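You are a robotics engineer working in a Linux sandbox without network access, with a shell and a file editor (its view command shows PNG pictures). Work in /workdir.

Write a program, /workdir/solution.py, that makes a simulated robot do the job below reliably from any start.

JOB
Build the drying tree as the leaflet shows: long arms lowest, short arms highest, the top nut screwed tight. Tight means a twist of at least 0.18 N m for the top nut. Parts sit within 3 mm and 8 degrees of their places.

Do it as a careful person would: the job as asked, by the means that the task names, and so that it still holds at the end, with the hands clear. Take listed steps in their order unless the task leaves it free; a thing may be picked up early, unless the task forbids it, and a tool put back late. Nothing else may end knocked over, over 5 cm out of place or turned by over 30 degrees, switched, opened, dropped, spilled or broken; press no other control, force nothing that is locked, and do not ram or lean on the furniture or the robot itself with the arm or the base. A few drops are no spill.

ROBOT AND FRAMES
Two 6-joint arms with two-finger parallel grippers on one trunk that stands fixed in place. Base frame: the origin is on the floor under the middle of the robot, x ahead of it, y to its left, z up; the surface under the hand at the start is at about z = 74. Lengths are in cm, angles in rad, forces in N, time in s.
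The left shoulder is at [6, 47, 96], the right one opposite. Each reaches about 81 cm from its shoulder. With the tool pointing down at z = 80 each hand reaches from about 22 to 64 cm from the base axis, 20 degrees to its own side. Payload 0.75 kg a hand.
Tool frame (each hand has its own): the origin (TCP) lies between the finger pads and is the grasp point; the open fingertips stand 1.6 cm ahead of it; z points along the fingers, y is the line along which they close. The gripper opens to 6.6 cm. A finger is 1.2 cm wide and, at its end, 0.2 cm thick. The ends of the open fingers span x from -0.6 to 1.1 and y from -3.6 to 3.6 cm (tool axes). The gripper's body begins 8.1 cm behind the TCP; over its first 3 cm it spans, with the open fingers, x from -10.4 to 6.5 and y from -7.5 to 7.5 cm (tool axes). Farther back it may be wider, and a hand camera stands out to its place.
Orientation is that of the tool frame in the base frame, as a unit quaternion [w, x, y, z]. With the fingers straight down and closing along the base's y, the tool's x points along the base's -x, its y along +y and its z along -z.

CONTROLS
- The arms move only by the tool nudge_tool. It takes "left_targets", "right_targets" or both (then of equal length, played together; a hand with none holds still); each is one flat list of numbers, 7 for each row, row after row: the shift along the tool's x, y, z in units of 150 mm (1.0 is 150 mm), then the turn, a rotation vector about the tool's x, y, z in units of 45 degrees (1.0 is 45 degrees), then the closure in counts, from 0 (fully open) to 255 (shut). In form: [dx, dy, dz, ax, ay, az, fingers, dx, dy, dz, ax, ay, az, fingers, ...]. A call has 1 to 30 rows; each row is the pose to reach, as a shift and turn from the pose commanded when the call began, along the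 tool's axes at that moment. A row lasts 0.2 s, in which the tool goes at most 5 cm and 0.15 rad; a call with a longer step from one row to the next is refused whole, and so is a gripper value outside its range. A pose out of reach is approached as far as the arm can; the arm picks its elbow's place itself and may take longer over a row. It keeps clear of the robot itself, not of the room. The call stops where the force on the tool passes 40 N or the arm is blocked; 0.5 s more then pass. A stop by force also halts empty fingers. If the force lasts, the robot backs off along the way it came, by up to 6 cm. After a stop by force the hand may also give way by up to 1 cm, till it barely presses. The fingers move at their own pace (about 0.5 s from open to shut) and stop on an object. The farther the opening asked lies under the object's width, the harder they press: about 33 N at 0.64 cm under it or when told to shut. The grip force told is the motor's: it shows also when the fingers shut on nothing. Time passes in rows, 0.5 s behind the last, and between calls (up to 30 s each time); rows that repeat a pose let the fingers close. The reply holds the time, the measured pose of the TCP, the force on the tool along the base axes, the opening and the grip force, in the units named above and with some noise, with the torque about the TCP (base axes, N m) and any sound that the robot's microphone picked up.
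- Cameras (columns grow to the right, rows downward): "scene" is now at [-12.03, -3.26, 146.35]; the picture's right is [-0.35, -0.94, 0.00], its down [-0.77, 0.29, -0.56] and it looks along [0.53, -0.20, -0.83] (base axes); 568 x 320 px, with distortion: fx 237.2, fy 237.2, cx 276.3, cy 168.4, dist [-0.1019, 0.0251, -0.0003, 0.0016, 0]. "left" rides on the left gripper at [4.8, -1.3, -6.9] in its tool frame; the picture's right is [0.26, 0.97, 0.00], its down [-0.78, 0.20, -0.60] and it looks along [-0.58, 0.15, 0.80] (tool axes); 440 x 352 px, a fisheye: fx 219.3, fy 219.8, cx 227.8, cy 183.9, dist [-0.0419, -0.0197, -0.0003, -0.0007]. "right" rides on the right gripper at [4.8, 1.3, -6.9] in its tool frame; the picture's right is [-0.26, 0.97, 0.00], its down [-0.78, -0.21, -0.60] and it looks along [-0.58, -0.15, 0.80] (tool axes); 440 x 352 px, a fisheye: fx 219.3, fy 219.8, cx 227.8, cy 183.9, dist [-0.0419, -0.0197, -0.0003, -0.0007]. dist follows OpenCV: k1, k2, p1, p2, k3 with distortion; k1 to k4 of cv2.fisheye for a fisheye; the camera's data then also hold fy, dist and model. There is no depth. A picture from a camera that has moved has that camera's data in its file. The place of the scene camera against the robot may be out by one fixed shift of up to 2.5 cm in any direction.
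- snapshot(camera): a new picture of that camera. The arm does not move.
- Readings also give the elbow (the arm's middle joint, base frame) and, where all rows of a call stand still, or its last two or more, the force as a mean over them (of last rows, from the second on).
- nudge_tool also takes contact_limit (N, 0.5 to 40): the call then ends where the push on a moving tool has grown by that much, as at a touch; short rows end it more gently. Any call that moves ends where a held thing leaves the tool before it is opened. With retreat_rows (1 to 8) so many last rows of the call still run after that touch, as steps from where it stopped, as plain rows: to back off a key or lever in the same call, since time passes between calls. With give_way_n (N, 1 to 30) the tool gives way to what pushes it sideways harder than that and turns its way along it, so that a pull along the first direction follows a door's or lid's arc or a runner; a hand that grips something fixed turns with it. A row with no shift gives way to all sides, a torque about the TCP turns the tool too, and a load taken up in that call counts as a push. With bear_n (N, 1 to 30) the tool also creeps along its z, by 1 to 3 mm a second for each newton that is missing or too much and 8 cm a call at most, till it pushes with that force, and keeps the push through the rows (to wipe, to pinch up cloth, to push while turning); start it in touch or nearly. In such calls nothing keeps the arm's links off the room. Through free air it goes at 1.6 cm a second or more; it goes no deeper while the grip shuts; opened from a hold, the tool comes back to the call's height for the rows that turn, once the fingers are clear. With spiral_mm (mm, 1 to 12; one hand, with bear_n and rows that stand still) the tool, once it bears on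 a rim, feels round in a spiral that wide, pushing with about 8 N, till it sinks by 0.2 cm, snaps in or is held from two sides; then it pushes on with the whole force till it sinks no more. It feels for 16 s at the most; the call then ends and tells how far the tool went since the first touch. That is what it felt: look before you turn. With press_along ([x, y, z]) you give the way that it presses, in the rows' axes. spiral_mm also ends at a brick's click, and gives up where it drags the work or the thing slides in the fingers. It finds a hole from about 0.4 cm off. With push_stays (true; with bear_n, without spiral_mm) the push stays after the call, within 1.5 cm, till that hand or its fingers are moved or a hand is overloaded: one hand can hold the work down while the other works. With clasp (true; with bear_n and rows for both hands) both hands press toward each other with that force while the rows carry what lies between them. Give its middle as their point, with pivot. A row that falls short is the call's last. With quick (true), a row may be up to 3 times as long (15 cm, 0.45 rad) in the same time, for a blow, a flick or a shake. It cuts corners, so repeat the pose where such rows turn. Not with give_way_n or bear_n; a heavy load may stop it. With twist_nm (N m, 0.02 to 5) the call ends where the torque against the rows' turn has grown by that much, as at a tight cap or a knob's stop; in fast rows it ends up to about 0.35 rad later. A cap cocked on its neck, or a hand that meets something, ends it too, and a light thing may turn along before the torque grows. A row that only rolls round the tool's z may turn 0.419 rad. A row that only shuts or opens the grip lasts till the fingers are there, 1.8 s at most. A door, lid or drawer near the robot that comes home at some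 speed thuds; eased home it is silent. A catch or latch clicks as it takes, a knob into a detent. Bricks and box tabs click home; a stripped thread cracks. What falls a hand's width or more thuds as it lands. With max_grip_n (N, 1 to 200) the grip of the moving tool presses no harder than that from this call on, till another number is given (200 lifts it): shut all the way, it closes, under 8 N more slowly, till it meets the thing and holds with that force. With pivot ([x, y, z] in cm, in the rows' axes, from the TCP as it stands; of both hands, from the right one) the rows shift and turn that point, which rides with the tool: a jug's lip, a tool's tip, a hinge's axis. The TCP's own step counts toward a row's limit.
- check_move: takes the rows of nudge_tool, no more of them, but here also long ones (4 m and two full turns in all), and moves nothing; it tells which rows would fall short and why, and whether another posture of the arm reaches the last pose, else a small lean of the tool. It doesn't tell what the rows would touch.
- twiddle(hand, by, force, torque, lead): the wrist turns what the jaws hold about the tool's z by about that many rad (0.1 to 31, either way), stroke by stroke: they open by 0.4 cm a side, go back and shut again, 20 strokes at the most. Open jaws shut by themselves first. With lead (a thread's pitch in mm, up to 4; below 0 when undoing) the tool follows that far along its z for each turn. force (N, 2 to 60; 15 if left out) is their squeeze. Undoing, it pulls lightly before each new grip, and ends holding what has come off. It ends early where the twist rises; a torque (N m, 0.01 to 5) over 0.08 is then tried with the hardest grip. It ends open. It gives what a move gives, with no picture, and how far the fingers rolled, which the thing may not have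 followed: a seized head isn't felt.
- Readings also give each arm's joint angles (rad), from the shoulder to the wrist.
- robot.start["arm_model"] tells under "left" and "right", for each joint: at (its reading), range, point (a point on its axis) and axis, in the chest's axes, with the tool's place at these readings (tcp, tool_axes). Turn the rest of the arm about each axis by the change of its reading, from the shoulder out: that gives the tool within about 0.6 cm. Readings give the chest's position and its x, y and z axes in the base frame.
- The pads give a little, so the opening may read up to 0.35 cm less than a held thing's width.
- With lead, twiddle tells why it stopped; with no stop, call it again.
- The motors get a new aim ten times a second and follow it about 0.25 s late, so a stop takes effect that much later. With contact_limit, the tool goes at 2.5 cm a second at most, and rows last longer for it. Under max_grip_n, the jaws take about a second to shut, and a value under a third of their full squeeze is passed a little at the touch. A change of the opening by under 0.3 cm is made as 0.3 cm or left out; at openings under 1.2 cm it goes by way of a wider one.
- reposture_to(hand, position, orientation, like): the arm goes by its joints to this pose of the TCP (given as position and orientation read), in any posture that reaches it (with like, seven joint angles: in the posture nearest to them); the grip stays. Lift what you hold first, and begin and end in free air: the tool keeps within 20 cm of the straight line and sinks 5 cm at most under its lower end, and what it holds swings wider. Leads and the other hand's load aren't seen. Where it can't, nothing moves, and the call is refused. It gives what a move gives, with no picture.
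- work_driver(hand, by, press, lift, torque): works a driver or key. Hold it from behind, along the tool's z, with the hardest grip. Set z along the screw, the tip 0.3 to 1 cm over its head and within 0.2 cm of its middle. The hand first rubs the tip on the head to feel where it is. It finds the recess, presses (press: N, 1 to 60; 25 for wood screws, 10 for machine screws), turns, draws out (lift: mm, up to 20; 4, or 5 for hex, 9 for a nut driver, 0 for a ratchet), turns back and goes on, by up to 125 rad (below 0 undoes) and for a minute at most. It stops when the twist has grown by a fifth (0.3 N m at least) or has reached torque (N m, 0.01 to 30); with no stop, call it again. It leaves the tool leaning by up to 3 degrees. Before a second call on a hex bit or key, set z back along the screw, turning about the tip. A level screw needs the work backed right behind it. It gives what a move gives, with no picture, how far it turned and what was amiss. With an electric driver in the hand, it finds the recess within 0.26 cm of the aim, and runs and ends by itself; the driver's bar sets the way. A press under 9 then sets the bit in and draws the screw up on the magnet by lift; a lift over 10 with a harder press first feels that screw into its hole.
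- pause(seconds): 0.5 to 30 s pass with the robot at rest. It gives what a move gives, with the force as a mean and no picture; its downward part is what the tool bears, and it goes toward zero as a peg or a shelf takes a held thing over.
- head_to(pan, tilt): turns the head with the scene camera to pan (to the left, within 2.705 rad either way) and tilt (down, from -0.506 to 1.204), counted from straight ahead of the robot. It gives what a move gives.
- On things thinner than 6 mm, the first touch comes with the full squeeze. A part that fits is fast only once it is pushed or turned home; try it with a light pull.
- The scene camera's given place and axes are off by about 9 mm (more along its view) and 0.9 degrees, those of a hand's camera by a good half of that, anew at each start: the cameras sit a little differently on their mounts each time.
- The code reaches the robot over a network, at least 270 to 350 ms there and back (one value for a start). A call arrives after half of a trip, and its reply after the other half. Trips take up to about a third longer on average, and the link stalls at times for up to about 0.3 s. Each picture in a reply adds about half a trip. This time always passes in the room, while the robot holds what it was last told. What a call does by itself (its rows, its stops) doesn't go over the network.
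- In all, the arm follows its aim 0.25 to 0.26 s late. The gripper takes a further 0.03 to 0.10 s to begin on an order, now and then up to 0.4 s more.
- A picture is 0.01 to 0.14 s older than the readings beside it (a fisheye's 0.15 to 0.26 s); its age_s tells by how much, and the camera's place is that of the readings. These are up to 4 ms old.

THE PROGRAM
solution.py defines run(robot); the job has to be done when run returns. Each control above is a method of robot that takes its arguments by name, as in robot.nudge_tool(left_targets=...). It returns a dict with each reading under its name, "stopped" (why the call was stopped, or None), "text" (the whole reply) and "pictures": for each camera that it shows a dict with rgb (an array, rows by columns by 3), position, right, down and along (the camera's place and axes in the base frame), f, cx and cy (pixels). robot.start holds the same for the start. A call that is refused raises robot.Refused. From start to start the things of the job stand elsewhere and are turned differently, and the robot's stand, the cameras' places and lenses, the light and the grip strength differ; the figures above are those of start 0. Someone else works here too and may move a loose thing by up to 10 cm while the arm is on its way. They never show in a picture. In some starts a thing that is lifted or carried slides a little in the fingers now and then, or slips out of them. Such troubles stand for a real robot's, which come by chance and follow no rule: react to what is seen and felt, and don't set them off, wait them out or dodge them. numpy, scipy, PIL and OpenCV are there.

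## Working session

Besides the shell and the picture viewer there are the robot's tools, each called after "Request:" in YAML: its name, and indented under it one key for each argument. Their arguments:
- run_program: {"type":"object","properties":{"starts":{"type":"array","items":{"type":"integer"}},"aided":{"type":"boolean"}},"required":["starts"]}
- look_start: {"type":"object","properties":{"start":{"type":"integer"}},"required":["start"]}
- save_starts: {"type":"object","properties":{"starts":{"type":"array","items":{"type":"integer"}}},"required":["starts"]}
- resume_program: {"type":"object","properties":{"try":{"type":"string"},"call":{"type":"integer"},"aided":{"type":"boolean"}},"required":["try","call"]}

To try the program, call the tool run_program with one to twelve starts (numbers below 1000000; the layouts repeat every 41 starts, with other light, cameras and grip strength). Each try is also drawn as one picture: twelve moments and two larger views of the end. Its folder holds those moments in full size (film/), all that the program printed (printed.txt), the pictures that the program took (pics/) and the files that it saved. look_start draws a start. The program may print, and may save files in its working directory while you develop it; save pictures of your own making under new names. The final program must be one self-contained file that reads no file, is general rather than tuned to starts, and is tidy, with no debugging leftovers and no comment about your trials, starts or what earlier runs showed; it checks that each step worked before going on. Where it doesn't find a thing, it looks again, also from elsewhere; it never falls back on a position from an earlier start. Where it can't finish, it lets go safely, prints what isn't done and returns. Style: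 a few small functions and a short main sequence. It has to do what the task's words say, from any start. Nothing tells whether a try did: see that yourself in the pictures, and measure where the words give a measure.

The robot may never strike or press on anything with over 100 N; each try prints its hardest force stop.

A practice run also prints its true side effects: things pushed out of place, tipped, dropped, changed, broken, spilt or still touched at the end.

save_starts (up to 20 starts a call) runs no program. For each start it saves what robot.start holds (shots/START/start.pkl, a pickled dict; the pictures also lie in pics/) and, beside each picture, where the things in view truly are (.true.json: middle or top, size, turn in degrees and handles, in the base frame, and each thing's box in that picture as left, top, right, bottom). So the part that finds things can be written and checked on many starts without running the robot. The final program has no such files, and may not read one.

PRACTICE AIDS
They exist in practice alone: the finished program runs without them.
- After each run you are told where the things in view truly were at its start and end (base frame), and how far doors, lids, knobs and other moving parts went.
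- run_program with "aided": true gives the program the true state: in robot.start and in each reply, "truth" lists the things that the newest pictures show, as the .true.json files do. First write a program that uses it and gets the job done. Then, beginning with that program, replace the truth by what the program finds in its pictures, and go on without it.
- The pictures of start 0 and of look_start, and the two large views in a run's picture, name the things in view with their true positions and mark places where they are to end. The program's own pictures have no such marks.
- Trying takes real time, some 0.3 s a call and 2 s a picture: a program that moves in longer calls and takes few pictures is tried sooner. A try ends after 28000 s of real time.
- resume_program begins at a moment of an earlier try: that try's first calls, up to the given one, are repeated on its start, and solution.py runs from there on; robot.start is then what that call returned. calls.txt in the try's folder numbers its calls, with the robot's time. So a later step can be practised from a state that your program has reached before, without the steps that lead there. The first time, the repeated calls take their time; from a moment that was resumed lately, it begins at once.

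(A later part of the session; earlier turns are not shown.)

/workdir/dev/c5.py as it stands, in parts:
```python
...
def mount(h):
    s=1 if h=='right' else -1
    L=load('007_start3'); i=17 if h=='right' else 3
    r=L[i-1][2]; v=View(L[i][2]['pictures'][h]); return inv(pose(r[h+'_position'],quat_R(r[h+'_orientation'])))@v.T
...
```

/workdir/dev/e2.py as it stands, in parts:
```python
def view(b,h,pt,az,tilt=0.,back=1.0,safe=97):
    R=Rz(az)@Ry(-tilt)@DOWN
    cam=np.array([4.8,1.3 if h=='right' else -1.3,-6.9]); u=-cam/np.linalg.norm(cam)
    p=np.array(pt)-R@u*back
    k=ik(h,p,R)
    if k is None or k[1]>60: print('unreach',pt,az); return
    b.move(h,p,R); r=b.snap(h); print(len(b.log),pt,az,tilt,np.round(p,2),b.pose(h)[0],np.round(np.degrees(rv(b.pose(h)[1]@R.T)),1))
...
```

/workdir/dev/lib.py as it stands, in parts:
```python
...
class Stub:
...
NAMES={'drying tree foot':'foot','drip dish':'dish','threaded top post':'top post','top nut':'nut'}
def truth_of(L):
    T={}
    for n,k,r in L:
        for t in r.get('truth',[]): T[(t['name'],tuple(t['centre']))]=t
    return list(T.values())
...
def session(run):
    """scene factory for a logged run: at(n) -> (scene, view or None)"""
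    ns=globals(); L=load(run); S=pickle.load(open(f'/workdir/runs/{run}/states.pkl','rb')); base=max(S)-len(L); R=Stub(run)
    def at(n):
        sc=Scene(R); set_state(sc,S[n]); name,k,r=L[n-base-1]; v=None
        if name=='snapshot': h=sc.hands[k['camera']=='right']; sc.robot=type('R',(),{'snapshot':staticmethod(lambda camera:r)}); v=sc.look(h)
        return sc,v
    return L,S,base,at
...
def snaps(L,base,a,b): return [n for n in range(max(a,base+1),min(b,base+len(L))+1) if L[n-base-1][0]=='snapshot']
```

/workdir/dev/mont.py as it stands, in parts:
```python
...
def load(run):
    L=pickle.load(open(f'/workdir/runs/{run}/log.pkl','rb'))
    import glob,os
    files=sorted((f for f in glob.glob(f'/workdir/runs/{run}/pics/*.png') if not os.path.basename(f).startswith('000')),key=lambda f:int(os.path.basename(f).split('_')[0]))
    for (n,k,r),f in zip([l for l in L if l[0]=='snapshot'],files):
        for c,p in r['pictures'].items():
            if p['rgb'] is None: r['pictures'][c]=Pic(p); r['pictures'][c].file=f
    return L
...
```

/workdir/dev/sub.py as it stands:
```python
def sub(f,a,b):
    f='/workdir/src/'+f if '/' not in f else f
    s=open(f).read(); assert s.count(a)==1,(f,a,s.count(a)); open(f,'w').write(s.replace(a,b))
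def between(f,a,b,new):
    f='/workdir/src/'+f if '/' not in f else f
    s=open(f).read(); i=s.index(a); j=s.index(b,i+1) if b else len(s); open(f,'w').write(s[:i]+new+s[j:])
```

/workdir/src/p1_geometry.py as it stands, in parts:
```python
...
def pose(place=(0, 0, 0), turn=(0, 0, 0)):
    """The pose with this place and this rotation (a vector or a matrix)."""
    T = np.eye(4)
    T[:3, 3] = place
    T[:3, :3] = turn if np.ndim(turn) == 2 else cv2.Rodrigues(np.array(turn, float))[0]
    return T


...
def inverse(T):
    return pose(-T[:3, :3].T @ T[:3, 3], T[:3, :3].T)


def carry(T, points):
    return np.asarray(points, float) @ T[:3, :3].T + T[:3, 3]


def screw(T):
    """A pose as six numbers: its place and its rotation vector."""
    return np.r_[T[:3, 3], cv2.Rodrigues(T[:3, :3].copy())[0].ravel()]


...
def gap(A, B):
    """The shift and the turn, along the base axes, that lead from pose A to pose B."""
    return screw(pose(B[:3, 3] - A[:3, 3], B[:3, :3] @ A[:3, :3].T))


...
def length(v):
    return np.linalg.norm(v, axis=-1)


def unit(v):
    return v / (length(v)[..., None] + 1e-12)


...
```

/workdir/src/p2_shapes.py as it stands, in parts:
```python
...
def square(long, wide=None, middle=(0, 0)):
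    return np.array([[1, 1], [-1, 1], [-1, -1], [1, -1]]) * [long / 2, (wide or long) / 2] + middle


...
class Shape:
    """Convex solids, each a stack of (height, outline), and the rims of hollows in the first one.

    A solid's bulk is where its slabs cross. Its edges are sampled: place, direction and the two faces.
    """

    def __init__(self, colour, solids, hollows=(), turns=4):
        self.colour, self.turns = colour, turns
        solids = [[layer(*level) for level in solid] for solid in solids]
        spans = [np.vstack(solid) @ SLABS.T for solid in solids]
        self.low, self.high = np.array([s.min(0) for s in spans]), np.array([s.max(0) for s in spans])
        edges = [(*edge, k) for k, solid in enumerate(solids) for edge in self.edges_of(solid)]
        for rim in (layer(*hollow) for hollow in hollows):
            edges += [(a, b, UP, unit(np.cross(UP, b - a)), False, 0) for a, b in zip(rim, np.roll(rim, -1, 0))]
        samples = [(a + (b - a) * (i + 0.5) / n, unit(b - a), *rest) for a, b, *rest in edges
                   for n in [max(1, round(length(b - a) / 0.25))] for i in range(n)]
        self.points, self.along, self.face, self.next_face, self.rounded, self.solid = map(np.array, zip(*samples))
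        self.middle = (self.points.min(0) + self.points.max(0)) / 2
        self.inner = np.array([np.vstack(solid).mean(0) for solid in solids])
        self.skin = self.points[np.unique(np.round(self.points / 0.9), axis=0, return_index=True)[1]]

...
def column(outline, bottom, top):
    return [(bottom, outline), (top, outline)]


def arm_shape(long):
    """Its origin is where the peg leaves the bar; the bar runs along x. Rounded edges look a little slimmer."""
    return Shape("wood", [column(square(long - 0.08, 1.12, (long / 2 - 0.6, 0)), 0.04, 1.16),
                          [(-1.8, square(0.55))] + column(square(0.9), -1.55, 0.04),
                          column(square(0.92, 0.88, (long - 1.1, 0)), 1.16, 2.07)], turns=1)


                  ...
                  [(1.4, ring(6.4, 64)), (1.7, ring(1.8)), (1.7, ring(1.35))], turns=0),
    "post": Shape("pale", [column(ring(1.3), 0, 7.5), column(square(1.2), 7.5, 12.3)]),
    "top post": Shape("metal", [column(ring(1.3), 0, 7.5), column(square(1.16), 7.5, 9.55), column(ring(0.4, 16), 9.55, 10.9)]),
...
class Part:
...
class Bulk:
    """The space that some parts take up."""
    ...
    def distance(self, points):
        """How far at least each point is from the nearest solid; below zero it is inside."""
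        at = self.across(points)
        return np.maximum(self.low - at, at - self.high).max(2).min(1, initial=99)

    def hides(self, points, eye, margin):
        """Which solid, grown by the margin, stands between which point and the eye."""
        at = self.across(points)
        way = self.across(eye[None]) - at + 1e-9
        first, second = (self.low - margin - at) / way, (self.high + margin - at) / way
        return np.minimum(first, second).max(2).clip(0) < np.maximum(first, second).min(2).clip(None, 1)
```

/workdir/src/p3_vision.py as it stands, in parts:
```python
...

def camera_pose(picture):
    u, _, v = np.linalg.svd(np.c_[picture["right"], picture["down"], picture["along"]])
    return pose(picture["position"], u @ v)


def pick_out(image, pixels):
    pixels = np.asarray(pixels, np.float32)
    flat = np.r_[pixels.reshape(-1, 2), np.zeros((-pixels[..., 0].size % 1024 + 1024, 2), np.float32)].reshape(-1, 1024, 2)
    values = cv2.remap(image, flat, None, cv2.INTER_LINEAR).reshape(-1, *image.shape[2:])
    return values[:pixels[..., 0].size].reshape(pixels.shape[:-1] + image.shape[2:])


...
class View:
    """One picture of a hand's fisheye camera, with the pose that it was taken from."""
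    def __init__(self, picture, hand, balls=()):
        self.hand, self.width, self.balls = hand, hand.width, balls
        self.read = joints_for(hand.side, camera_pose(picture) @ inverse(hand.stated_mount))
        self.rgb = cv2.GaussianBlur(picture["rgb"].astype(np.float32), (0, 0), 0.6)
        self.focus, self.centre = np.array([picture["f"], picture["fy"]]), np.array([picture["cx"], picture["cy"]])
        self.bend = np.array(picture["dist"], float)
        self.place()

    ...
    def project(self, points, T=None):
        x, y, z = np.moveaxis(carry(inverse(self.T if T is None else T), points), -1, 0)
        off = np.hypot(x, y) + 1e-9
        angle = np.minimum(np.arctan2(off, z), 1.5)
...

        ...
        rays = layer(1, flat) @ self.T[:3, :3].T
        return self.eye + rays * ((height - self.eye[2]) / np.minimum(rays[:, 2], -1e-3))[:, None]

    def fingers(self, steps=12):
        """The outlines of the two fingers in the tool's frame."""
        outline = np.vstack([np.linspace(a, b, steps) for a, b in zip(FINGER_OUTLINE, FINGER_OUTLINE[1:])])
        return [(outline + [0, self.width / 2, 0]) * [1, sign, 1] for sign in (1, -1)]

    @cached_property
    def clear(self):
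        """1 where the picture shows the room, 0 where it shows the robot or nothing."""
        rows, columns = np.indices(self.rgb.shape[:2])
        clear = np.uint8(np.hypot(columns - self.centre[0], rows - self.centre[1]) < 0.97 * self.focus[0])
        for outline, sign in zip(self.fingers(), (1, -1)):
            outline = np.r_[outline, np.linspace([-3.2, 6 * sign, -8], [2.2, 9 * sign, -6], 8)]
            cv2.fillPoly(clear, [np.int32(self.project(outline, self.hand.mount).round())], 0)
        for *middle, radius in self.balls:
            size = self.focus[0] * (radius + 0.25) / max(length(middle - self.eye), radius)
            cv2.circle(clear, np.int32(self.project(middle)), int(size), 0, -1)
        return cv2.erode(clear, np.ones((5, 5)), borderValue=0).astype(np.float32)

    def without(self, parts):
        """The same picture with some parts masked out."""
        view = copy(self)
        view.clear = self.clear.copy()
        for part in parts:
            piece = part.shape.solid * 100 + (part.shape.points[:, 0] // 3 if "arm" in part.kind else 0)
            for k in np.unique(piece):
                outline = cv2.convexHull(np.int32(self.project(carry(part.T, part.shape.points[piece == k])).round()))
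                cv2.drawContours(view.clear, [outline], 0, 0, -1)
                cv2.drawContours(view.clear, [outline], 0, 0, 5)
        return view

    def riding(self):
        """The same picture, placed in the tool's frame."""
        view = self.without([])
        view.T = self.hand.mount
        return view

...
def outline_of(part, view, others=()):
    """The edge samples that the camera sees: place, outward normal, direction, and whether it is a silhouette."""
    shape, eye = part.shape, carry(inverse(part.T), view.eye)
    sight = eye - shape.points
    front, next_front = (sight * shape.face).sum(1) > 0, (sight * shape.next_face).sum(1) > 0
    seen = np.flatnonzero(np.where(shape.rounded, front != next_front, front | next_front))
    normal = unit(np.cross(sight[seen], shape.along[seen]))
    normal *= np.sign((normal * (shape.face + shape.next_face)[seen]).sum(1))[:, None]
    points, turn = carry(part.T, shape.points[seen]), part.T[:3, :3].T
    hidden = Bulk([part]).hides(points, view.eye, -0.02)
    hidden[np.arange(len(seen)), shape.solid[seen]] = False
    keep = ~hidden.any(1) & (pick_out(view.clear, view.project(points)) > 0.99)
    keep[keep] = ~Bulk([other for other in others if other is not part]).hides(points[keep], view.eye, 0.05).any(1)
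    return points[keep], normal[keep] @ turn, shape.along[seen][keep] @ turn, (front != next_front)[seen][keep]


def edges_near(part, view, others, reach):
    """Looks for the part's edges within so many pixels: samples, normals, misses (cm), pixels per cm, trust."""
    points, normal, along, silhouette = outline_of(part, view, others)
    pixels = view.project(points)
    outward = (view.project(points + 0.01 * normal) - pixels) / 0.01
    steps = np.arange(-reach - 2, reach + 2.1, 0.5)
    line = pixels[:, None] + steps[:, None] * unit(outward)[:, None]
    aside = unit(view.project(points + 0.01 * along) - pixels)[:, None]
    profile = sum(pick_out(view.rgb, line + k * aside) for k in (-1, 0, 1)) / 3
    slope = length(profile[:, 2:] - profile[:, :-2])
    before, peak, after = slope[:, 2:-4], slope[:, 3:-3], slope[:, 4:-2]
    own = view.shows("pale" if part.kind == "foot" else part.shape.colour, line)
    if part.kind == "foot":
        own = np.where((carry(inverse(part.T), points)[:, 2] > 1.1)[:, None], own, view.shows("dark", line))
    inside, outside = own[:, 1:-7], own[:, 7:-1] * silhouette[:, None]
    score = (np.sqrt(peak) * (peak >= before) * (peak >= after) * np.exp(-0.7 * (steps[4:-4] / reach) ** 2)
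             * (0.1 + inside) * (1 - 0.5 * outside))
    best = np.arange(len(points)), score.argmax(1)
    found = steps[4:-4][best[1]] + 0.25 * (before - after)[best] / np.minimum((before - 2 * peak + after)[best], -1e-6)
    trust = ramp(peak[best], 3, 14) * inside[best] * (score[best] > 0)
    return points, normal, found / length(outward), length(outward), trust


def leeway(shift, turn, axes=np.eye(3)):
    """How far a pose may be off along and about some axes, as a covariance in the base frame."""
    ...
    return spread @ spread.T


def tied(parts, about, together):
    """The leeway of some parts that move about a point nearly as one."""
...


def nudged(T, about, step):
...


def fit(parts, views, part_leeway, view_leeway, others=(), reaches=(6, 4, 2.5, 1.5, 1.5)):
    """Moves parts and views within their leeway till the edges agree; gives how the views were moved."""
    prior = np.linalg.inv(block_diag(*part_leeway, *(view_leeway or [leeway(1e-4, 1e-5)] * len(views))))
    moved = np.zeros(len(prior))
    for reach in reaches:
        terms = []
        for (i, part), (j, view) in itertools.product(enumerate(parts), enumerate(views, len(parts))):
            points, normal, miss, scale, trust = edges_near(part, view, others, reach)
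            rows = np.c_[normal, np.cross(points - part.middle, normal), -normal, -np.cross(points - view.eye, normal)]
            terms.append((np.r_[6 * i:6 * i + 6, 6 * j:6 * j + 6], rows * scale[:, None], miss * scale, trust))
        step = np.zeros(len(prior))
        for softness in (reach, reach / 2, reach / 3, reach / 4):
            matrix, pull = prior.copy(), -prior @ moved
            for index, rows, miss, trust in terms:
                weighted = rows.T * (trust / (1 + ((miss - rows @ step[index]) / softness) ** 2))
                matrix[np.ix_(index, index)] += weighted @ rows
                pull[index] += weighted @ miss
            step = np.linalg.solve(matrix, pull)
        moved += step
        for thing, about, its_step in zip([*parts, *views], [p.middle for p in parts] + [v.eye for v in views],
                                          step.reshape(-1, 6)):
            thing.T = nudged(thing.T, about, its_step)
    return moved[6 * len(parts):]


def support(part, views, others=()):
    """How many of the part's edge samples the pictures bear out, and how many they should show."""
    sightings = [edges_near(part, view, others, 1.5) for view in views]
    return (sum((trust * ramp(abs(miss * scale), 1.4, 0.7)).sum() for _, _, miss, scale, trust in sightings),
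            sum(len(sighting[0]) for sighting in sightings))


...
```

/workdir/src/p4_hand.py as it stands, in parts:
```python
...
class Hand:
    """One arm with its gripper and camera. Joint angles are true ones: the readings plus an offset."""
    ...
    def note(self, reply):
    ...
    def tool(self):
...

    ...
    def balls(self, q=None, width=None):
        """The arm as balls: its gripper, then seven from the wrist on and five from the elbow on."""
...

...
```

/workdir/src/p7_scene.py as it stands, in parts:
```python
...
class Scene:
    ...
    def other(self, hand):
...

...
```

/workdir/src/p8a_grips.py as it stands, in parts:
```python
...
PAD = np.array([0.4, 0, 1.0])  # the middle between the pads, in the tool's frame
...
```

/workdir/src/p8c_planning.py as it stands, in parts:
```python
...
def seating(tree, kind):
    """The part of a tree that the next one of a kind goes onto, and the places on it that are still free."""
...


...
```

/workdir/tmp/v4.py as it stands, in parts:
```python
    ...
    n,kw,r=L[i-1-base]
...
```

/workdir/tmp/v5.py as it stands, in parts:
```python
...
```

View /workdir/tmp/a.png

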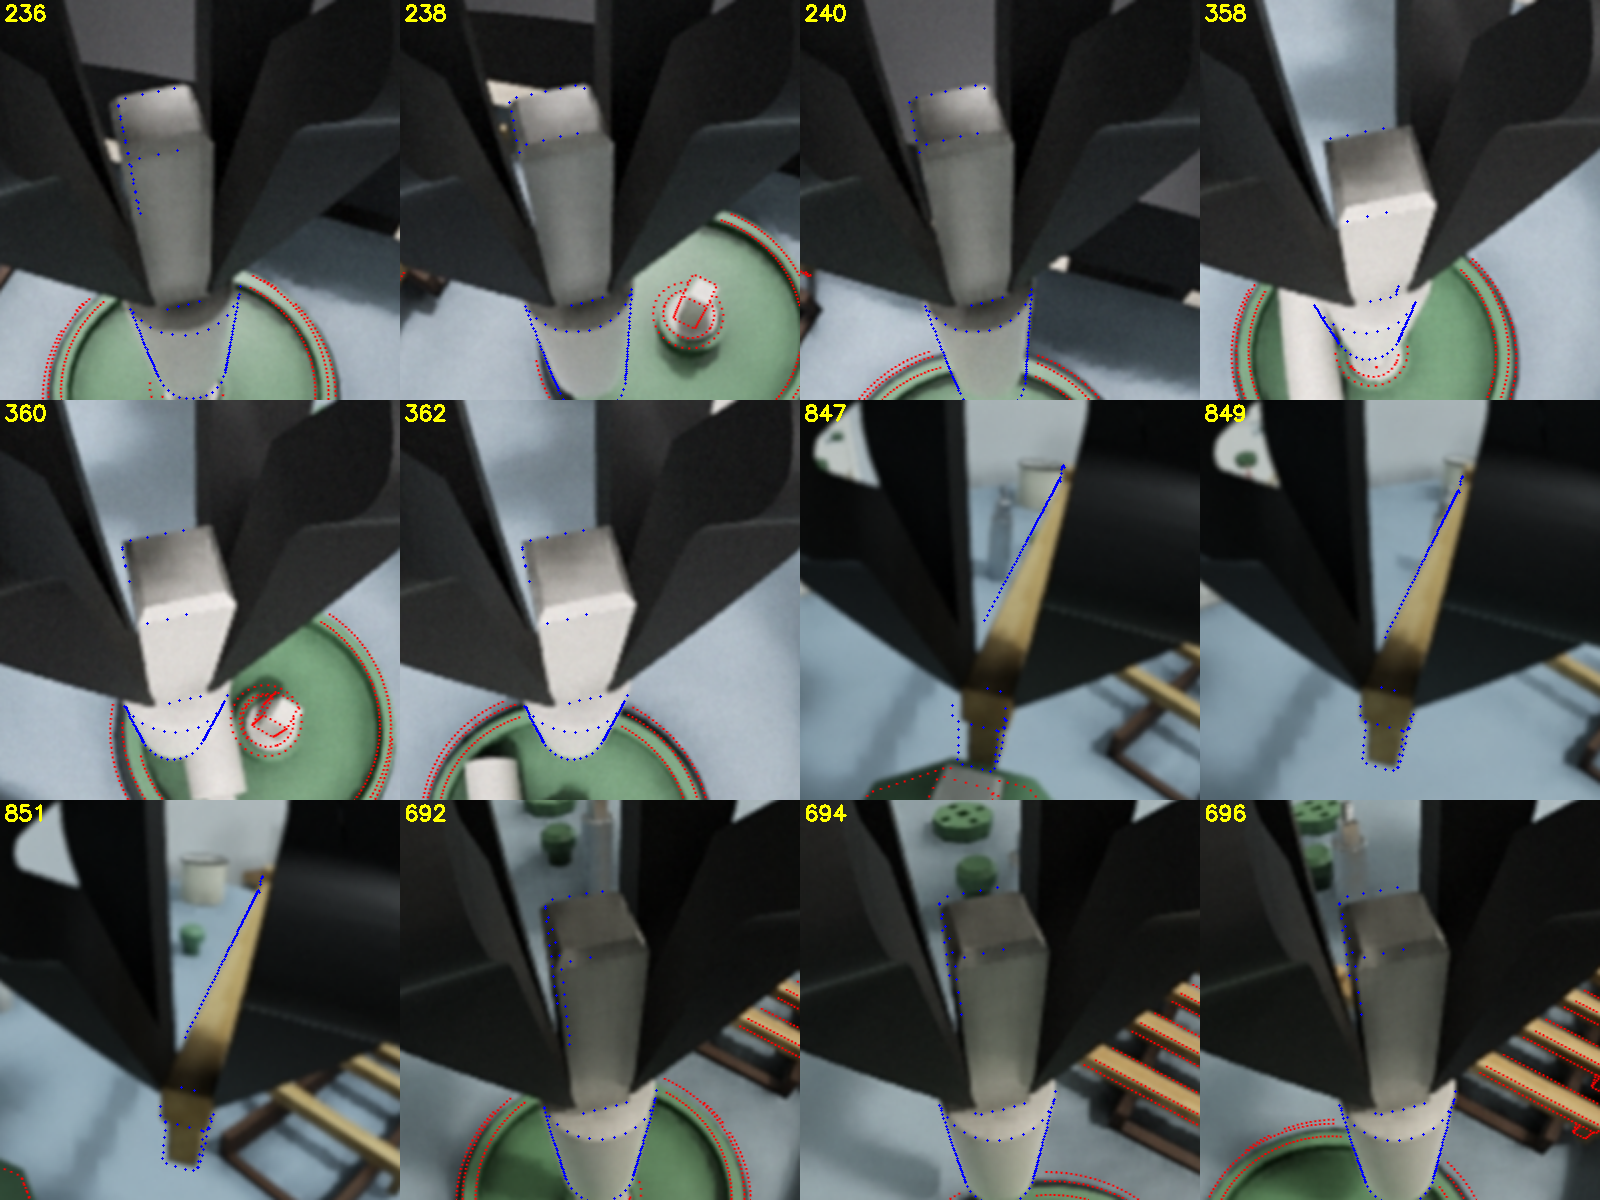

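```bash
cd /workdir && sed -i 's/n,n+8)/n,n+20)/' tmp/v5.py && python3 tmp/v5.py
```

```text
(no output)
```

View /workdir/tmp/a.png

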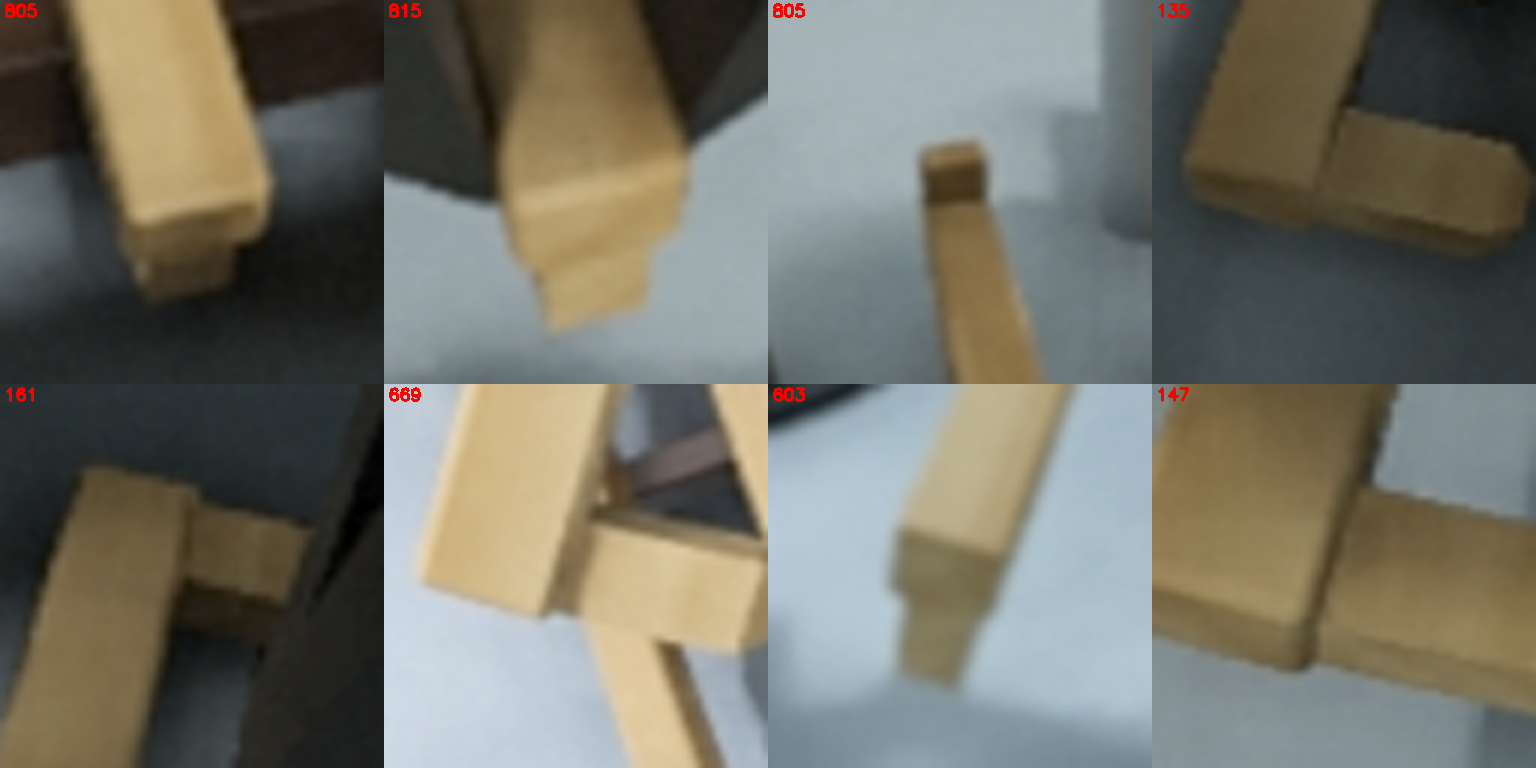

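```bash
cd /workdir && cp -r src tmp/src_032 && cat > tmp/e.py <<'E'
exec(open('/workdir/dev/sub.py').read())
sub('p2_shapes.py','''    A solid's bulk is where its slabs cross. Its edges are sampled: place, direction and the two faces.
    """

    def __init__(self, colour, solids, hollows=(), turns=4):
''','''    A solid's bulk is where its slabs cross. Its edges are sampled: place, direction and the two faces.
    The samples of a long edge weigh less, as they err alike. Each solid's edges may be eased with a radius.
    """

    def __init__(self, colour, solids, hollows=(), turns=4, eased=(0, 0, 0)):
''')
sub('p2_shapes.py','''unit(b - a), *rest) for''','''unit(b - a), 15 / (15 + n), *rest) for''')
sub('p2_shapes.py','''        self.points, self.along, self.face, self.next_face, self.rounded, self.solid = map(np.array, zip(*samples))
''','''        self.points, self.along, self.weight, self.face, self.next_face, self.rounded, self.solid = map(np.array, zip(*samples))
        self.eased = np.array(eased)[self.solid, None]
''')
between('p2_shapes.py','''    """Its origin is where the peg leaves''','HOLES =','''    """Its origin is where the peg leaves the bar; the bar runs along x."""
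    return Shape("wood", [column(square(long, 1.2, (long / 2 - 0.6, 0)), 0, 1.2),
                          [(-1.8, square(0.55))] + column(square(0.9), -1.55, 0),
                          column(square(0.98, 0.94, (long - 1.1, 0)), 1.2, 2.1)], turns=1, eased=(0.09, 0, 0.09))


''')
sub('p2_shapes.py','''column(square(1.2), 7.5, 12.3)]),''','''column(square(1.2), 7.5, 12.3)], eased=(0, 0.06)),''')
between('p3_vision.py','    @cached_property\n    def clear','    def without','''    @cached_property
    def clear(self):
        """1 where the picture shows the room, 0 where it shows the robot or nothing."""
        return self.past_fingers((1, -1))

    def past_fingers(self, sides):
        rows, columns = np.indices(self.rgb.shape[:2])
        clear = np.uint8(np.hypot(columns - self.centre[0], rows - self.centre[1]) < 0.97 * self.focus[0])
        for sign in sides:
            outline = np.r_[self.fingers()[sign < 0], np.linspace([-3.2, 6 * sign, -8], [2.2, 9 * sign, -6], 8)]
            cv2.fillPoly(clear, [np.int32(self.project(outline, self.hand.mount).round())], 0)
        for *middle, radius in self.balls:
            size = self.focus[0] * (radius + 0.25) / max(length(middle - self.eye), radius)
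            cv2.circle(clear, np.int32(self.project(middle)), int(size), 0, -1)
        return cv2.erode(clear, np.ones((5, 5)), borderValue=0).astype(np.float32)

    def sees(self, points):
        """Which points neither the robot nor a mask hides; a finger hides nothing on the camera's side of its pad."""
        pixels = self.project(points)
        between = abs(points[:, 1]) < self.width / 2 + 0.15
        return (pick_out(self.clear, pixels) > 0.99) | (self.jaw is not None and between & (pick_out(self.jaw, pixels) > 0.99))

''')
sub('p3_vision.py','''        self.hand, self.width, self.balls = hand, hand.width, balls
''','''        self.hand, self.width, self.balls, self.jaw = hand, hand.width, balls, None
''')
sub('p3_vision.py','''        view.T = self.hand.mount
''','''        view.T, view.jaw = self.hand.mount, self.past_fingers([sign for sign in (1, -1) if sign * self.hand.mount[1, 3] > self.width / 2])
''')
sub('p3_vision.py','''place, outward normal, direction, and whether it is a silhouette."""''','''place, outward normal, direction, whether it is a silhouette, and weight."""''')
between('p3_vision.py','    normal *= np.sign((normal *','def edges_near','''    corner, silhouette = (shape.face + shape.next_face)[seen], (front != next_front)[seen]
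    normal *= np.sign((normal * corner).sum(1))[:, None]
    points, turn = carry(part.T, shape.points[seen]), part.T[:3, :3].T
    hidden = Bulk([part]).hides(points, view.eye, -0.02)
    hidden[np.arange(len(seen)), shape.solid[seen]] = False
    keep = ~hidden.any(1) & view.sees(points)
    keep[keep] = ~Bulk([other for other in others if other is not part]).hides(points[keep], view.eye, 0.05).any(1)
    points += shape.eased[seen] * (np.where(silhouette[:, None], normal, unit(corner)) - corner) @ turn
    return points[keep], normal[keep] @ turn, shape.along[seen][keep] @ turn, silhouette[keep], shape.weight[seen][keep]


''')
sub('p3_vision.py','''misses (cm), pixels per cm, trust."""
    points, normal, along, silhouette = outline_of''','''misses (cm), pixels per cm, trust and more."""
    points, normal, along, silhouette, weight = outline_of''')
sub('p3_vision.py','''length(outward), trust

''','''length(outward), trust, silhouette, weight

''')
sub('p3_vision.py','''    """Moves parts and views within their leeway till the edges agree; gives how the views were moved."""''','''    """Moves parts and views within their leeway till the edges agree; gives how the views were moved.

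    A part may look a third of a pixel fatter or slimmer than it is, which must not be taken for its distance.
    """''')
sub('p3_vision.py','''scale, trust = edges_near(part, view, others, reach)''','''scale, trust, silhouette, weight = edges_near(part, view, others, reach)''')
sub('p3_vision.py','''miss * scale, trust))''','''miss * scale, trust * weight, silhouette))''')
sub('p3_vision.py','''            for index, rows, miss, trust in terms:
                weighted = rows.T * (trust / (1 + ((miss - rows @ step[index]) / softness) ** 2))
''','''            for index, rows, miss, trust, silhouette in terms:
                weight = trust / (1 + ((miss - rows @ step[index]) / softness) ** 2)
                weighted = rows.T * weight - np.outer(rows.T @ (weight * silhouette), weight * silhouette) / (weight @ silhouette + FAT)
''')
sub('p3_vision.py','''for _, _, miss, scale, trust in sightings''','''for _, _, miss, scale, trust, *_ in sightings''')
sub('p3_vision.py','''def camera_pose(''','''FAT = 9


def camera_pose(''')
E
python3 tmp/e.py && cat > dev/ev.py <<'E'
"""replays the estimates of logged insertions with the present code"""
exec(open('/workdir/dev/lib.py').read())
import re
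def events(run):
    T=[(int(m[1]),m[2].strip()) for m in (re.match(r'\[(\d+)\|[^\]]*\](.*)',l) for l in open(f'/workdir/runs/{run}/trace.txt')) if m]
    for i,(n,t) in enumerate(T):
        if t.startswith('lined up'):
            rest=[x for x in T[i+1:i+6]]; end=next((m for m,u in rest if u.startswith('slid')),None)
            take=max(m for m,u in T[:i] if u.startswith('taken pad'))
            if end and not any('thread False' in u for m,u in rest if m<=end): yield take,n,end,next((m for m,u in T[i+1:i+8] if u.startswith('height')),None)
def cases(runs):
    for run in runs:
        L,S,base,at=session(run)
        for take,n,end,after in events(run):
            ns=snaps(L,base,n-7,n)[-3:]; sc,v=at(ns[0]); h=v.hand
            views=[]
            for k in ns:
                h.width=S[k]['hands'][h.side=='right']['width']; views.append(View(L[k-base-1][2]['pictures'][h.side],h,sc.other(h).balls()))
            yield run,L,base,at,sc,h,views,take,n,end,after
def masked(h,v):
    w=v.without([]); w.inside=v.riding(); w.clear=w.inside.without([Part(h.held.kind,h.hold)]).clear; return w
def squared(hold, grip):
    step = screw(pose(-PAD) @ hold @ inverse(grip.hold) @ pose(PAD))
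    return nudged(grip.hold, PAD, step * [1, 0, 1, 0, 1, 0])
E
cat > tmp/v6.py <<'E'
exec(open('/workdir/dev/ev.py').read())
for run,L,base,at,sc,h,views,take,n,end,after in cases(['032_start3','032_start1','032_start5']):
    kind=h.held.kind
    if kind=='dish': continue
    sc2,_=at(after); b,places=seating(sc2.tree,kind)
    h.note(L[end-base-1][2]); tool=h.tool
    place=min(places,key=lambda p:length(gap(b.T@p,tool@h.hold)*[1,1,1,5,5,5])); goal=b.T@place
    out=[]
    for FAT in (1e5,9):
        p=Part(kind,squared(h.hold,h.grip)); ins=[v.riding() for v in views]
        fit([p],ins,[tied([p],PAD,leeway((.3,.03,.3),(.008,.15,.008)))],[],(),(9,6,4,2.5,1.5,1.5))
        g,s=support(p,ins); e=screw(inverse(goal)@tool@p.T); d=screw(pose(-PAD)@p.T@inverse(h.grip.hold)@pose(PAD))
        out.append(f'err {e[:3]} d {d[:3]} {np.degrees(d[3:]).round(1)} sh {g/s:.2f}/{s//3}')
    print(run[-1],n,kind[:4],h.side[0],'pre',screw(inverse(goal)@tool@squared(h.hold,h.grip))[:3],*out[::-1][:1],out[0][:24])
E
python3 tmp/v6.py
```

```text
3 697 post r pre [ 0.32 -0.05 -9.46] err [ 0.18 -0.09 -9.47] d [-0.13 -0.02 -0.09] [ 0.7 -0.6 -0.1] sh 0.69/144 err [ 0.17 -0.07 -9.46] Traceback (most recent call last):
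  File "/workdir/tmp/v6.py", line 7, in <module>
    place=min(places,key=lambda p:length(gap(b.T@p,tool@h.hold)*[1,1,1,5,5,5])); goal=b.T@place
ValueError: min() iterable argument is empty
```

```bash
cd /workdir && sed -i 's/seating(sc2.tree,kind)/seating(sc2.tree[:len(sc.tree)],kind)/' tmp/v6.py && python3 tmp/v6.py
```

```text
3 697 post r pre [0.26 0.19 0.04] err [0.19 0.06 0.03] d [-0.13 -0.02 -0.09] [ 0.7 -0.6 -0.1] sh 0.69/144 err [0.17 0.07 0.04] d [
3 733 hub r pre [-0.15  0.03  0.07] err [-0.08  0.06  0.07] d [ 0.06 -0.03 -0.11] [ 0.  -0.4  0.2] sh 0.81/164 err [-0.08  0.06  0.06] 
3 773 long r pre [-0.    0.17  0.15] err [ 0.18  0.15 -0.06] d [-0.11 -0.    0.22] [ 1.  -1.2 -0.1] sh 0.78/220 err [ 0.19  0.15 -0.08] 
3 818 long r pre [0.15 0.11 0.24] err [0.26 0.13 0.29] d [-0.1   0.05  0.02] [1.5 1.5 0.2] sh 0.85/215 err [0.24 0.14 0.32] d [
1 225 post r pre [ 0.14 -0.21  0.04] err [ 0.13 -0.15  0.  ] d [-0.13 -0.04 -0.08] [-0.6  0.   0.2] sh 0.72/146 err [ 0.08 -0.13  0.15] 
1 261 hub r pre [ 0.04 -0.15  0.08] err [ 0.   -0.15  0.08] d [-0.01 -0.03  0.03] [ 0.1 -0.6 -0.1] sh 0.86/208 err [ 0.   -0.15  0.07] 
1 297 long r pre [-0.04 -0.16  0.4 ] err [ 0.09 -0.14  0.22] d [-0.09  0.03  0.3 ] [1.6 1.3 0.2] sh 0.84/236 err [ 0.08 -0.13  0.24] 
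1 444 long r pre [-0.07 -0.04  0.01] err [ 0.13 -0.05 -0.06] d [0.09 0.   0.11] [ 1.2 -0.5 -0.1] sh 0.86/210 err [ 0.14 -0.05 -0.07] Traceback (most recent call last):
  File "/workdir/tmp/v6.py", line 5, in <module>
    sc2,_=at(after); b,places=seating(sc2.tree[:len(sc.tree)],kind)
          ~~^^^^^^^
  File "<string>", line 53, in at
KeyError: None
```

```bash
cd /workdir && python3 - <<'E'
exec(open('/workdir/dev/lib.py').read())
L=load('032_start5')
for i in list(range(664,670))+list(range(717,730)):
    n,k,r=L[i-1]
    if n=='snapshot': continue
    c=[t for t in r['truth'] if t['name']=='long arm' and (t['centre'][2]>78 or i>724 and t['centre'][1]>-10 and t['centre'][1]<12)]
    print(i,r['clock'],list(k)[0][:5],len(k[list(k)[0]])//7,r['left_position'],r['left_grip_width'],r['left_force'],r['right_position'],r['right_grip_width'],r['right_force'],[(t['centre'],t['tilt']) for t in c],(r['stopped'] or '')[:60])
E
```

```text
664 1490.1 right 5 [33.43, 23.66, 91.17] 1.11 [-3.0, 1.2, -0.3] [36.36, 16.89, 89.24] 2.8 [-0.6, -2.0, 1.4] [([31.8, 25.4, 89.9], 67)] 
665 1492.0 right 5 [33.41, 23.65, 91.15] 1.11 [-2.7, 0.7, 0.2] [33.89, 14.75, 89.46] 2.8 [3.0, 8.9, -4.1] [([31.8, 25.4, 90.0], 67)] 
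666 1493.5 right 3 [33.42, 23.65, 91.15] 1.11 [-2.8, 1.7, 0.5] [33.89, 14.8, 91.41] 2.8 [0.1, 0.1, -3.7] [([31.8, 25.4, 90.0], 67)] 
667 1497.9 right 18 [33.42, 23.65, 91.15] 1.11 [-3.6, 0.8, 0.5] [56.18, -25.82, 96.31] 2.8 [6.2, 5.4, -1.2] [([31.8, 25.4, 90.0], 67)] 
668 1502.4 right 18 [33.42, 23.65, 91.15] 1.11 [-3.9, 1.7, 0.0] [32.02, -58.75, 99.66] 2.8 [4.6, -1.3, 1.1] [([31.8, 25.4, 90.0], 67)] 
717 1611.2 right 3 [29.47, 0.23, 88.18] 1.11 [-3.2, 3.5, 3.0] [34.78, -0.87, 90.73] 2.8 [1.6, 0.5, 2.8] [([26.7, -0.4, 87.3], 12)] 
718 1612.8 right 4 [29.47, 0.23, 88.18] 1.11 [-3.1, 3.0, 2.8] [34.74, -0.65, 89.17] 2.8 [-3.6, -3.9, 0.1] [([26.7, -0.4, 87.3], 12)] 
719 1614.5 right 4 [29.47, 0.23, 88.18] 1.11 [-2.7, 3.1, 2.8] [34.89, -0.74, 89.18] 2.8 [2.0, 2.3, -1.9] [([26.7, -0.4, 87.3], 13)] 
720 1616.1 right 4 [29.47, 0.23, 88.18] 1.11 [-2.2, 3.4, 3.2] [34.77, -0.58, 89.34] 2.8 [0.1, 0.6, -3.3] [([26.7, -0.4, 87.3], 13)] 
721 1617.8 right 4 [29.47, 0.23, 88.18] 1.11 [-2.3, 3.8, 2.5] [35.0, -0.5, 89.88] 2.8 [4.7, 5.4, -1.3] [([26.7, -0.4, 87.3], 13)] 
722 1619.8 right 5 [29.48, 0.22, 88.19] 1.11 [-2.7, 4.3, 3.3] [35.02, -0.53, 89.87] 1.11 [3.6, 4.4, -0.6] [([26.8, -0.4, 87.3], 13)] 
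723 1621.5 left_ 4 [29.5, 0.2, 88.23] 1.11 [0.6, 0.8, 0.3] [35.04, -0.54, 89.91] 1.11 [2.3, 3.4, 0.4] [([26.8, -0.5, 87.3], 13)] 
724 1623.0 left_ 5 [29.33, 0.19, 88.23] 2.8 [-1.6, 0.8, 0.2] [35.09, -0.49, 89.92] 0.0 [2.5, 4.6, 0.4] [([26.6, -0.2, 86.2], 14)] stopped in row 1 (right hand): the held thing left the tool;
725 1624.8 left_ 5 [28.52, 3.48, 88.71] 2.8 [2.4, -3.7, -3.9] [35.09, -0.49, 89.92] 0.0 [3.0, 4.9, 0.6] [([52.2, -4.5, 75.1], 6), ([26.2, 3.2, 86.1], 28)] 
726 1626.7 left_ 5 [27.83, 6.07, 91.8] 2.8 [2.0, -3.8, -5.0] [35.09, -0.49, 89.92] 0.0 [4.3, 3.8, 1.4] [([52.2, -4.5, 75.1], 6), ([29.6, 2.5, 74.6], 90)] 
727 1631.2 left_ 18 [34.86, 20.99, 98.05] 2.8 [-0.8, -0.1, -2.7] [35.09, -0.49, 89.92] 0.0 [2.7, 3.3, 1.0] [([52.2, -4.5, 75.1], 6), ([29.6, 2.5, 74.6], 90)] 
728 1635.7 left_ 18 [30.95, 59.66, 99.01] 2.8 [0.8, -0.9, -3.6] [35.09, -0.49, 89.92] 0.0 [2.5, 3.8, 0.1] [([52.2, -4.5, 75.1], 6), ([29.6, 2.5, 74.6], 90)] 
729 1639.7 right 15 [30.94, 59.68, 99.02] 2.8 [0.4, -1.2, -3.5] [19.73, 10.34, 124.55] 0.0 [-0.5, -0.3, -4.0] [([52.2, -4.5, 75.1], 6), ([29.6, 2.5, 74.6], 90)] 
```

```bash
cd /workdir && cat > dev/slips.py <<'E'
"""true motion of held things in the tool's frame"""
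exec(open('/workdir/dev/lib.py').read())
def kind_of(t): return NAMES.get(t['name'],t['name'])
def frame_shift(L,S):
    st=S[min(k for k in S if len(S[k]['parts'])>=20)]; P=[Part(*p) for p in st['parts']]; d=[]
    for t in truth_of(L[:80]):
        c=[p for p in P if p.kind==kind_of(t)]
        if c and kind_of(t) in ('hub','dish','foot','post'):
            p=min(c,key=lambda p:length(p.middle-t['centre'])); d.append((*t['centre'][:2],*(p.middle-t['centre'])[:2]))
    d=np.array(d); A=np.r_[np.c_[np.ones(len(d)),np.zeros(len(d)),-d[:,1]],np.c_[np.zeros(len(d)),np.ones(len(d)),d[:,0]]]
    x=np.linalg.lstsq(A,np.r_[d[:,2],d[:,3]],rcond=None)[0]; return pose((x[0],x[1],0),(0,0,x[2]))
def slips(run):
    L,S,base,at=session(run); F=frame_shift(L,S)
    for k,side in enumerate(('left','right')):
        h=Hand(Stub(run),side); h.offset=S[max(S)]['hands'][k]['offset']; prev=None
        for i,(n,kw,r) in enumerate(L,1+base):
            if side+'_position' not in r: continue
            h.note(r); T=h.tool
            if 'left the tool' in (r['stopped'] or '') and side in r['stopped']: print(run,i,side,'LEFT TOOL',prev and prev[0],'at',T[:3,3].round(0),'since',prev and round(r['clock']-t0))
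            if not (r[side+'_grip_force']>5 and h.width>.5): prev=None; continue
            c=[(kind_of(t),carry(inverse(T)@F,t['centre']),t['tilt']) for t in r.get('truth',[])]
            if prev: c=sorted([x for x in c if x[0]==prev[0]],key=lambda x:length(x[1]-prev[1]))
            else: c=sorted(c,key=lambda x:abs(x[1][1])+abs(x[1][2]-1.5)*.3+.1*abs(x[1][0])); t0=r['clock']
            if not c: continue
            if prev and length(c[0][1]-prev[1])>.45 and prev[0]!='foot': print(run,i,side,prev[0],'moved',(c[0][1]-prev[1]).round(1),'tilt',prev[2],c[0][2],'since',round(r['clock']-t0),'travel',round(length(T[:3,3]-pT[:3,3])))
            prev,pT=c[0],T
if __name__=='__main__':
    for run in sys.argv[1:]: slips(run)
E
python3 dev/slips.py 032_start5 032_start0 032_start3 032_start4 032_start6 | cut -c5-
```

```text
start5 135 left dish moved [ 0.1 -0.5 -0.1] tilt 18 19 since 35 travel 31
start5 136 left dish moved [0.4 0.3 0.1] tilt 19 0 since 39 travel 21
start5 438 left LEFT TOOL None at [ 32.  60. 100.] since None
start5 670 left long arm moved [-0.2 -0.5  0. ] tilt 67 14 since 21 travel 31
start5 709 left long arm moved [-0.3 -0.5 -0.3] tilt 71 14 since 24 travel 20
start5 724 left LEFT TOOL long arm at [30.  0. 88.] since 53
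start5 835 left LEFT TOOL None at [ 32.  60. 100.] since None
start5 234 right post moved [0.1 0.4 0.3] tilt 23 2 since 12 travel 40
start5 356 right post moved [-0.4  0.2  0.2] tilt 1 2 since 9 travel 30
start5 438 right LEFT TOOL long arm at [ 24. -23.  82.] since 2
start5 503 right long arm moved [ 0.4  0.2 -0.1] tilt 0 43 since 7 travel 28
start5 504 right long arm moved [-0.4 -0.2  0.2] tilt 43 1 since 10 travel 18
start5 655 right long arm moved [ 0.3  1.1 -0.1] tilt 0 68 since 11 travel 46
start5 691 right long arm moved [ 0.1  0.9 -0.1] tilt 14 67 since 21 travel 23
start5 724 right LEFT TOOL long arm at [36. -1. 90.] since 3
start5 772 right long arm moved [0.2 0.5 0.5] tilt 19 3 since 12 travel 18
start5 834 right hub moved [ 0.6 -0.4 -1.1] tilt 3 1 since 6 travel 11
start5 835 right LEFT TOOL hub at [ 30. -24.  90.] since 9
start0 208 left dish moved [-0.2 -0.4  0.1] tilt 1 23 since 10 travel 20
start0 282 left dish moved [-0.3  0.4 -0.2] tilt 21 1 since 40 travel 26
start0 504 left dish moved [ 0.3 -0.4  0.2] tilt 0 20 since 9 travel 29
start3 639 left dish moved [-0.2 -0.   0.5] tilt 1 0 since 38 travel 1
start4 214 left dish moved [ 0.4  0.7 -0.2] tilt 0 51 since 9 travel 39
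start4 215 left dish moved [-0.1 -0.5  0.1] tilt 51 27 since 13 travel 10
start4 189 right medium arm moved [-0.3  0.1  3.2] tilt 90 90 since 2 travel 3
start4 191 right medium arm moved [-0.2  0.2 11.7] tilt 90 90 since 19 travel 12
start4 192 right medium arm moved [10.7 -5.  -1.1] tilt 90 90 since 24 travel 40
start4 193 right medium arm moved [  0.9   0.1 -10.5] tilt 90 90 since 26 travel 10
start4 195 right medium arm moved [-0.3  0.  -3. ] tilt 90 90 since 29 travel 3
start6 205 left dish moved [-0.4  0.   0.1] tilt 1 2 since 40 travel 51
start6 374 left LEFT TOOL dish at [50. 38. 79.] since 3
start6 467 left dish moved [-0.7 -0.  -0.1] tilt 23 23 since 13 travel 18
start6 468 left dish moved [0.2 0.5 0.1] tilt 23 7 since 17 travel 39
```

```bash
cd /workdir && grep -h "TROUBLE\|SLID" runs/032_start[046]/trace.txt | cut -c1-120; grep -B4 "374|" runs/032_start6/trace.txt | cut -c1-150; python3 tmp/v4.py 032_start6 left "drip dish" 369 376 | cut -c1-170;  python3 tmp/v4.py 032_start5 left "drip dish" 120 129 | cut -c1-170
```

```text
[95|233s|63c] TROUBLE Lost: the foot is not where it was seen  <build place_foot drag take_from_table take find_near>
[215|497s|75c] TROUBLE Lost: the foot is not where it was seen  <build add_part line_up>
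[278|656s|89c] TROUBLE Lost: the foot is not where it was seen  <build add_part line_up>
[340|806s|103c] TROUBLE Lost: the foot is not where it was seen  <build add_part line_up>
[345|825s|112c]       hold SLID True pad [ 0.02 -0.02  0.42] turn [-0.1  0.6 -0. ] w 3.42
[395|935s|118c] TROUBLE Lost: the foot is not where it was seen  <build add_part line_up>
[452|1067s|132c] TROUBLE Lost: the foot is not where it was seen  <build add_part line_up>
[222|533s|98c] TROUBLE Lost: the foot is not where it was seen  <build add_part line_up>
[285|692s|113c] TROUBLE Lost: the foot is not where it was seen  <build add_part line_up>
[343|840s|128c] TROUBLE Lost: the foot is not where it was seen  <build add_part line_up>
[400|982s|143c] TROUBLE Lost: the foot is not where it was seen  <build add_part line_up>
[458|1130s|157c] TROUBLE Lost: the foot is not where it was seen  <build add_part line_up>
[515|1268s|168c] TROUBLE Lost: the foot is not where it was seen  <build add_part line_up>
[142|327s|72c] TROUBLE Lost: the foot is not where it was seen  <build add_part line_up>
[202|479s|87c] TROUBLE Lost: the foot is not where it was seen  <build add_part line_up>
[263|636s|101c] TROUBLE Lost: the foot is not where it was seen  <build add_part line_up>
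[323|787s|116c] TROUBLE Lost: the foot is not where it was seen  <build add_part line_up>
[374|919s|130c] TROUBLE Lost: the dish has slipped from the left hand  <build add_part fetch lift glide shift play>
[412|1014s|136c] TROUBLE Lost: the foot is not where it was seen  <build add_part line_up>
[365|899s|130c]   take dish@50,37 left tilt 11 w3.6 fit at [0.  0.  1.3]
[368|908s|130c]       near dish [-0.04  0.32  0.11] [ 0.9 -0.   0.4] share 0.89
[370|911s|130c]       near dish [ 0.    0.   -0.01] [ 0.1 -0.  -0.2] share 0.87
[373|916s|130c]     taken pad off [-0.11 -0.02  0.08] turn [ 0.1 -0.8  0.1] w 3.44
[374|919s|130c] TROUBLE Lost: the dish has slipped from the left hand  <build add_part fetch lift glide shift play>
369 910.6 [49.59 38.23 78.67] 5.2 [ 1.1 -0.7  2.1] [([0.5, -0.3, 4.1], 0, -73.0, [49.9, 36.9, 74.8], [74.0, 75.7])]
371 912.7 [49.69 37.85 77.18] 5.2 [-6.3  0.8  1.4] [([0.4, -0.2, 2.5], 0, -73.0, [49.9, 36.9, 74.8], [74.0, 75.7])]
372 914.3 [49.69 37.68 76.39] 5.2 [-4.4  1.1  2.1] [([0.4, -0.2, 1.7], 0, -73.0, [49.9, 36.9, 74.8], [74.0, 75.7])]
373 916.4 [49.76 37.69 76.37] 3.44 [-3.87  0.91  3.11] [([0.4, -0.2, 1.7], 0, -73.0, [50.0, 36.9, 74.8], [74.0, 75.7])]
374 919.0 [49.56 37.8  79.33] 0.0 [ 0.8 -0.5 -0.1] [([-0.2, -0.2, 4.6], 0, -74.0, [49.7, 37.0, 74.8], [74.0, 75.7])]
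375 921.3 [49.55 37.84 79.32] 6.56 [ 0.7   0.14 -0.09] [([-0.2, -0.2, 4.6], 0, -74.0, [49.7, 37.0, 74.8], [74.0, 75.7])]
[{'name': 'drip dish', 'centre': [49.7, 37.0, 74.8], 'size': [14.2, 14.2, 1.7], 'yaw': -74.0, 'tilt': 0, 'foot_top_z': [74.0, 75.7]}]
120 295.7 [51.21 13.68 76.29] 5.18 [-5.2  4.8  9.8] [([-0.4, -0.4, 1.4], 0, 71.0, [51.3, 14.1, 74.8], [74.0, 75.7])]
121 297.4 [51.22 13.7  76.28] 5.19 [-2.6  3.2 14.1] [([-0.4, -0.4, 1.4], 0, 71.0, [51.3, 14.1, 74.8], [74.0, 75.7])]
122 299.0 [51.21 13.7  76.28] 5.19 [-0.4  1.1 16.5] [([-0.4, -0.4, 1.4], 0, 71.0, [51.3, 14.1, 74.8], [74.0, 75.7])]
123 301.3 [51.24 13.77 76.3 ] 3.49 [-0.69  0.31 16.65] [([-0.5, -0.3, 1.4], 0, 70.0, [51.3, 14.1, 74.8], [74.0, 75.7])]
124 303.1 [50.29 14.45 77.09] 3.49 [ 5.4 -4.  -3.7] [([-0.3, -0.4, 1.5], 2, 70.0, [50.4, 14.9, 75.6], [74.4, 76.9])]
125 305.7 [50.06 14.7  91.59] 3.49 [ 0.3 -0.6 -3.8] [([-0.3, -0.3, 1.5], 3, 71.0, [50.2, 15.1, 90.1], [88.7, 91.4])]
126 309.1 [31.32 -7.65 92.37] 3.49 [-4.2 12.5 -2.8] [([-0.1, 0.2, 1.7], 7, 29.0, [31.4, -7.9, 90.7], [88.8, 92.7])]
127 311.2 [31.19 -7.55 84.27] 3.49 [ 0.2 -1.8  1.7] [([-0.2, 0.1, 1.7], 8, 29.0, [31.2, -7.7, 82.6], [80.5, 84.7])]
[{'name': 'drip dish', 'centre': [31.2, -7.7, 82.6], 'size': [14.2, 14.2, 1.7], 'yaw': 29.0, 'tilt': 8, 'foot_top_z': [80.5, 84.7]}]
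```

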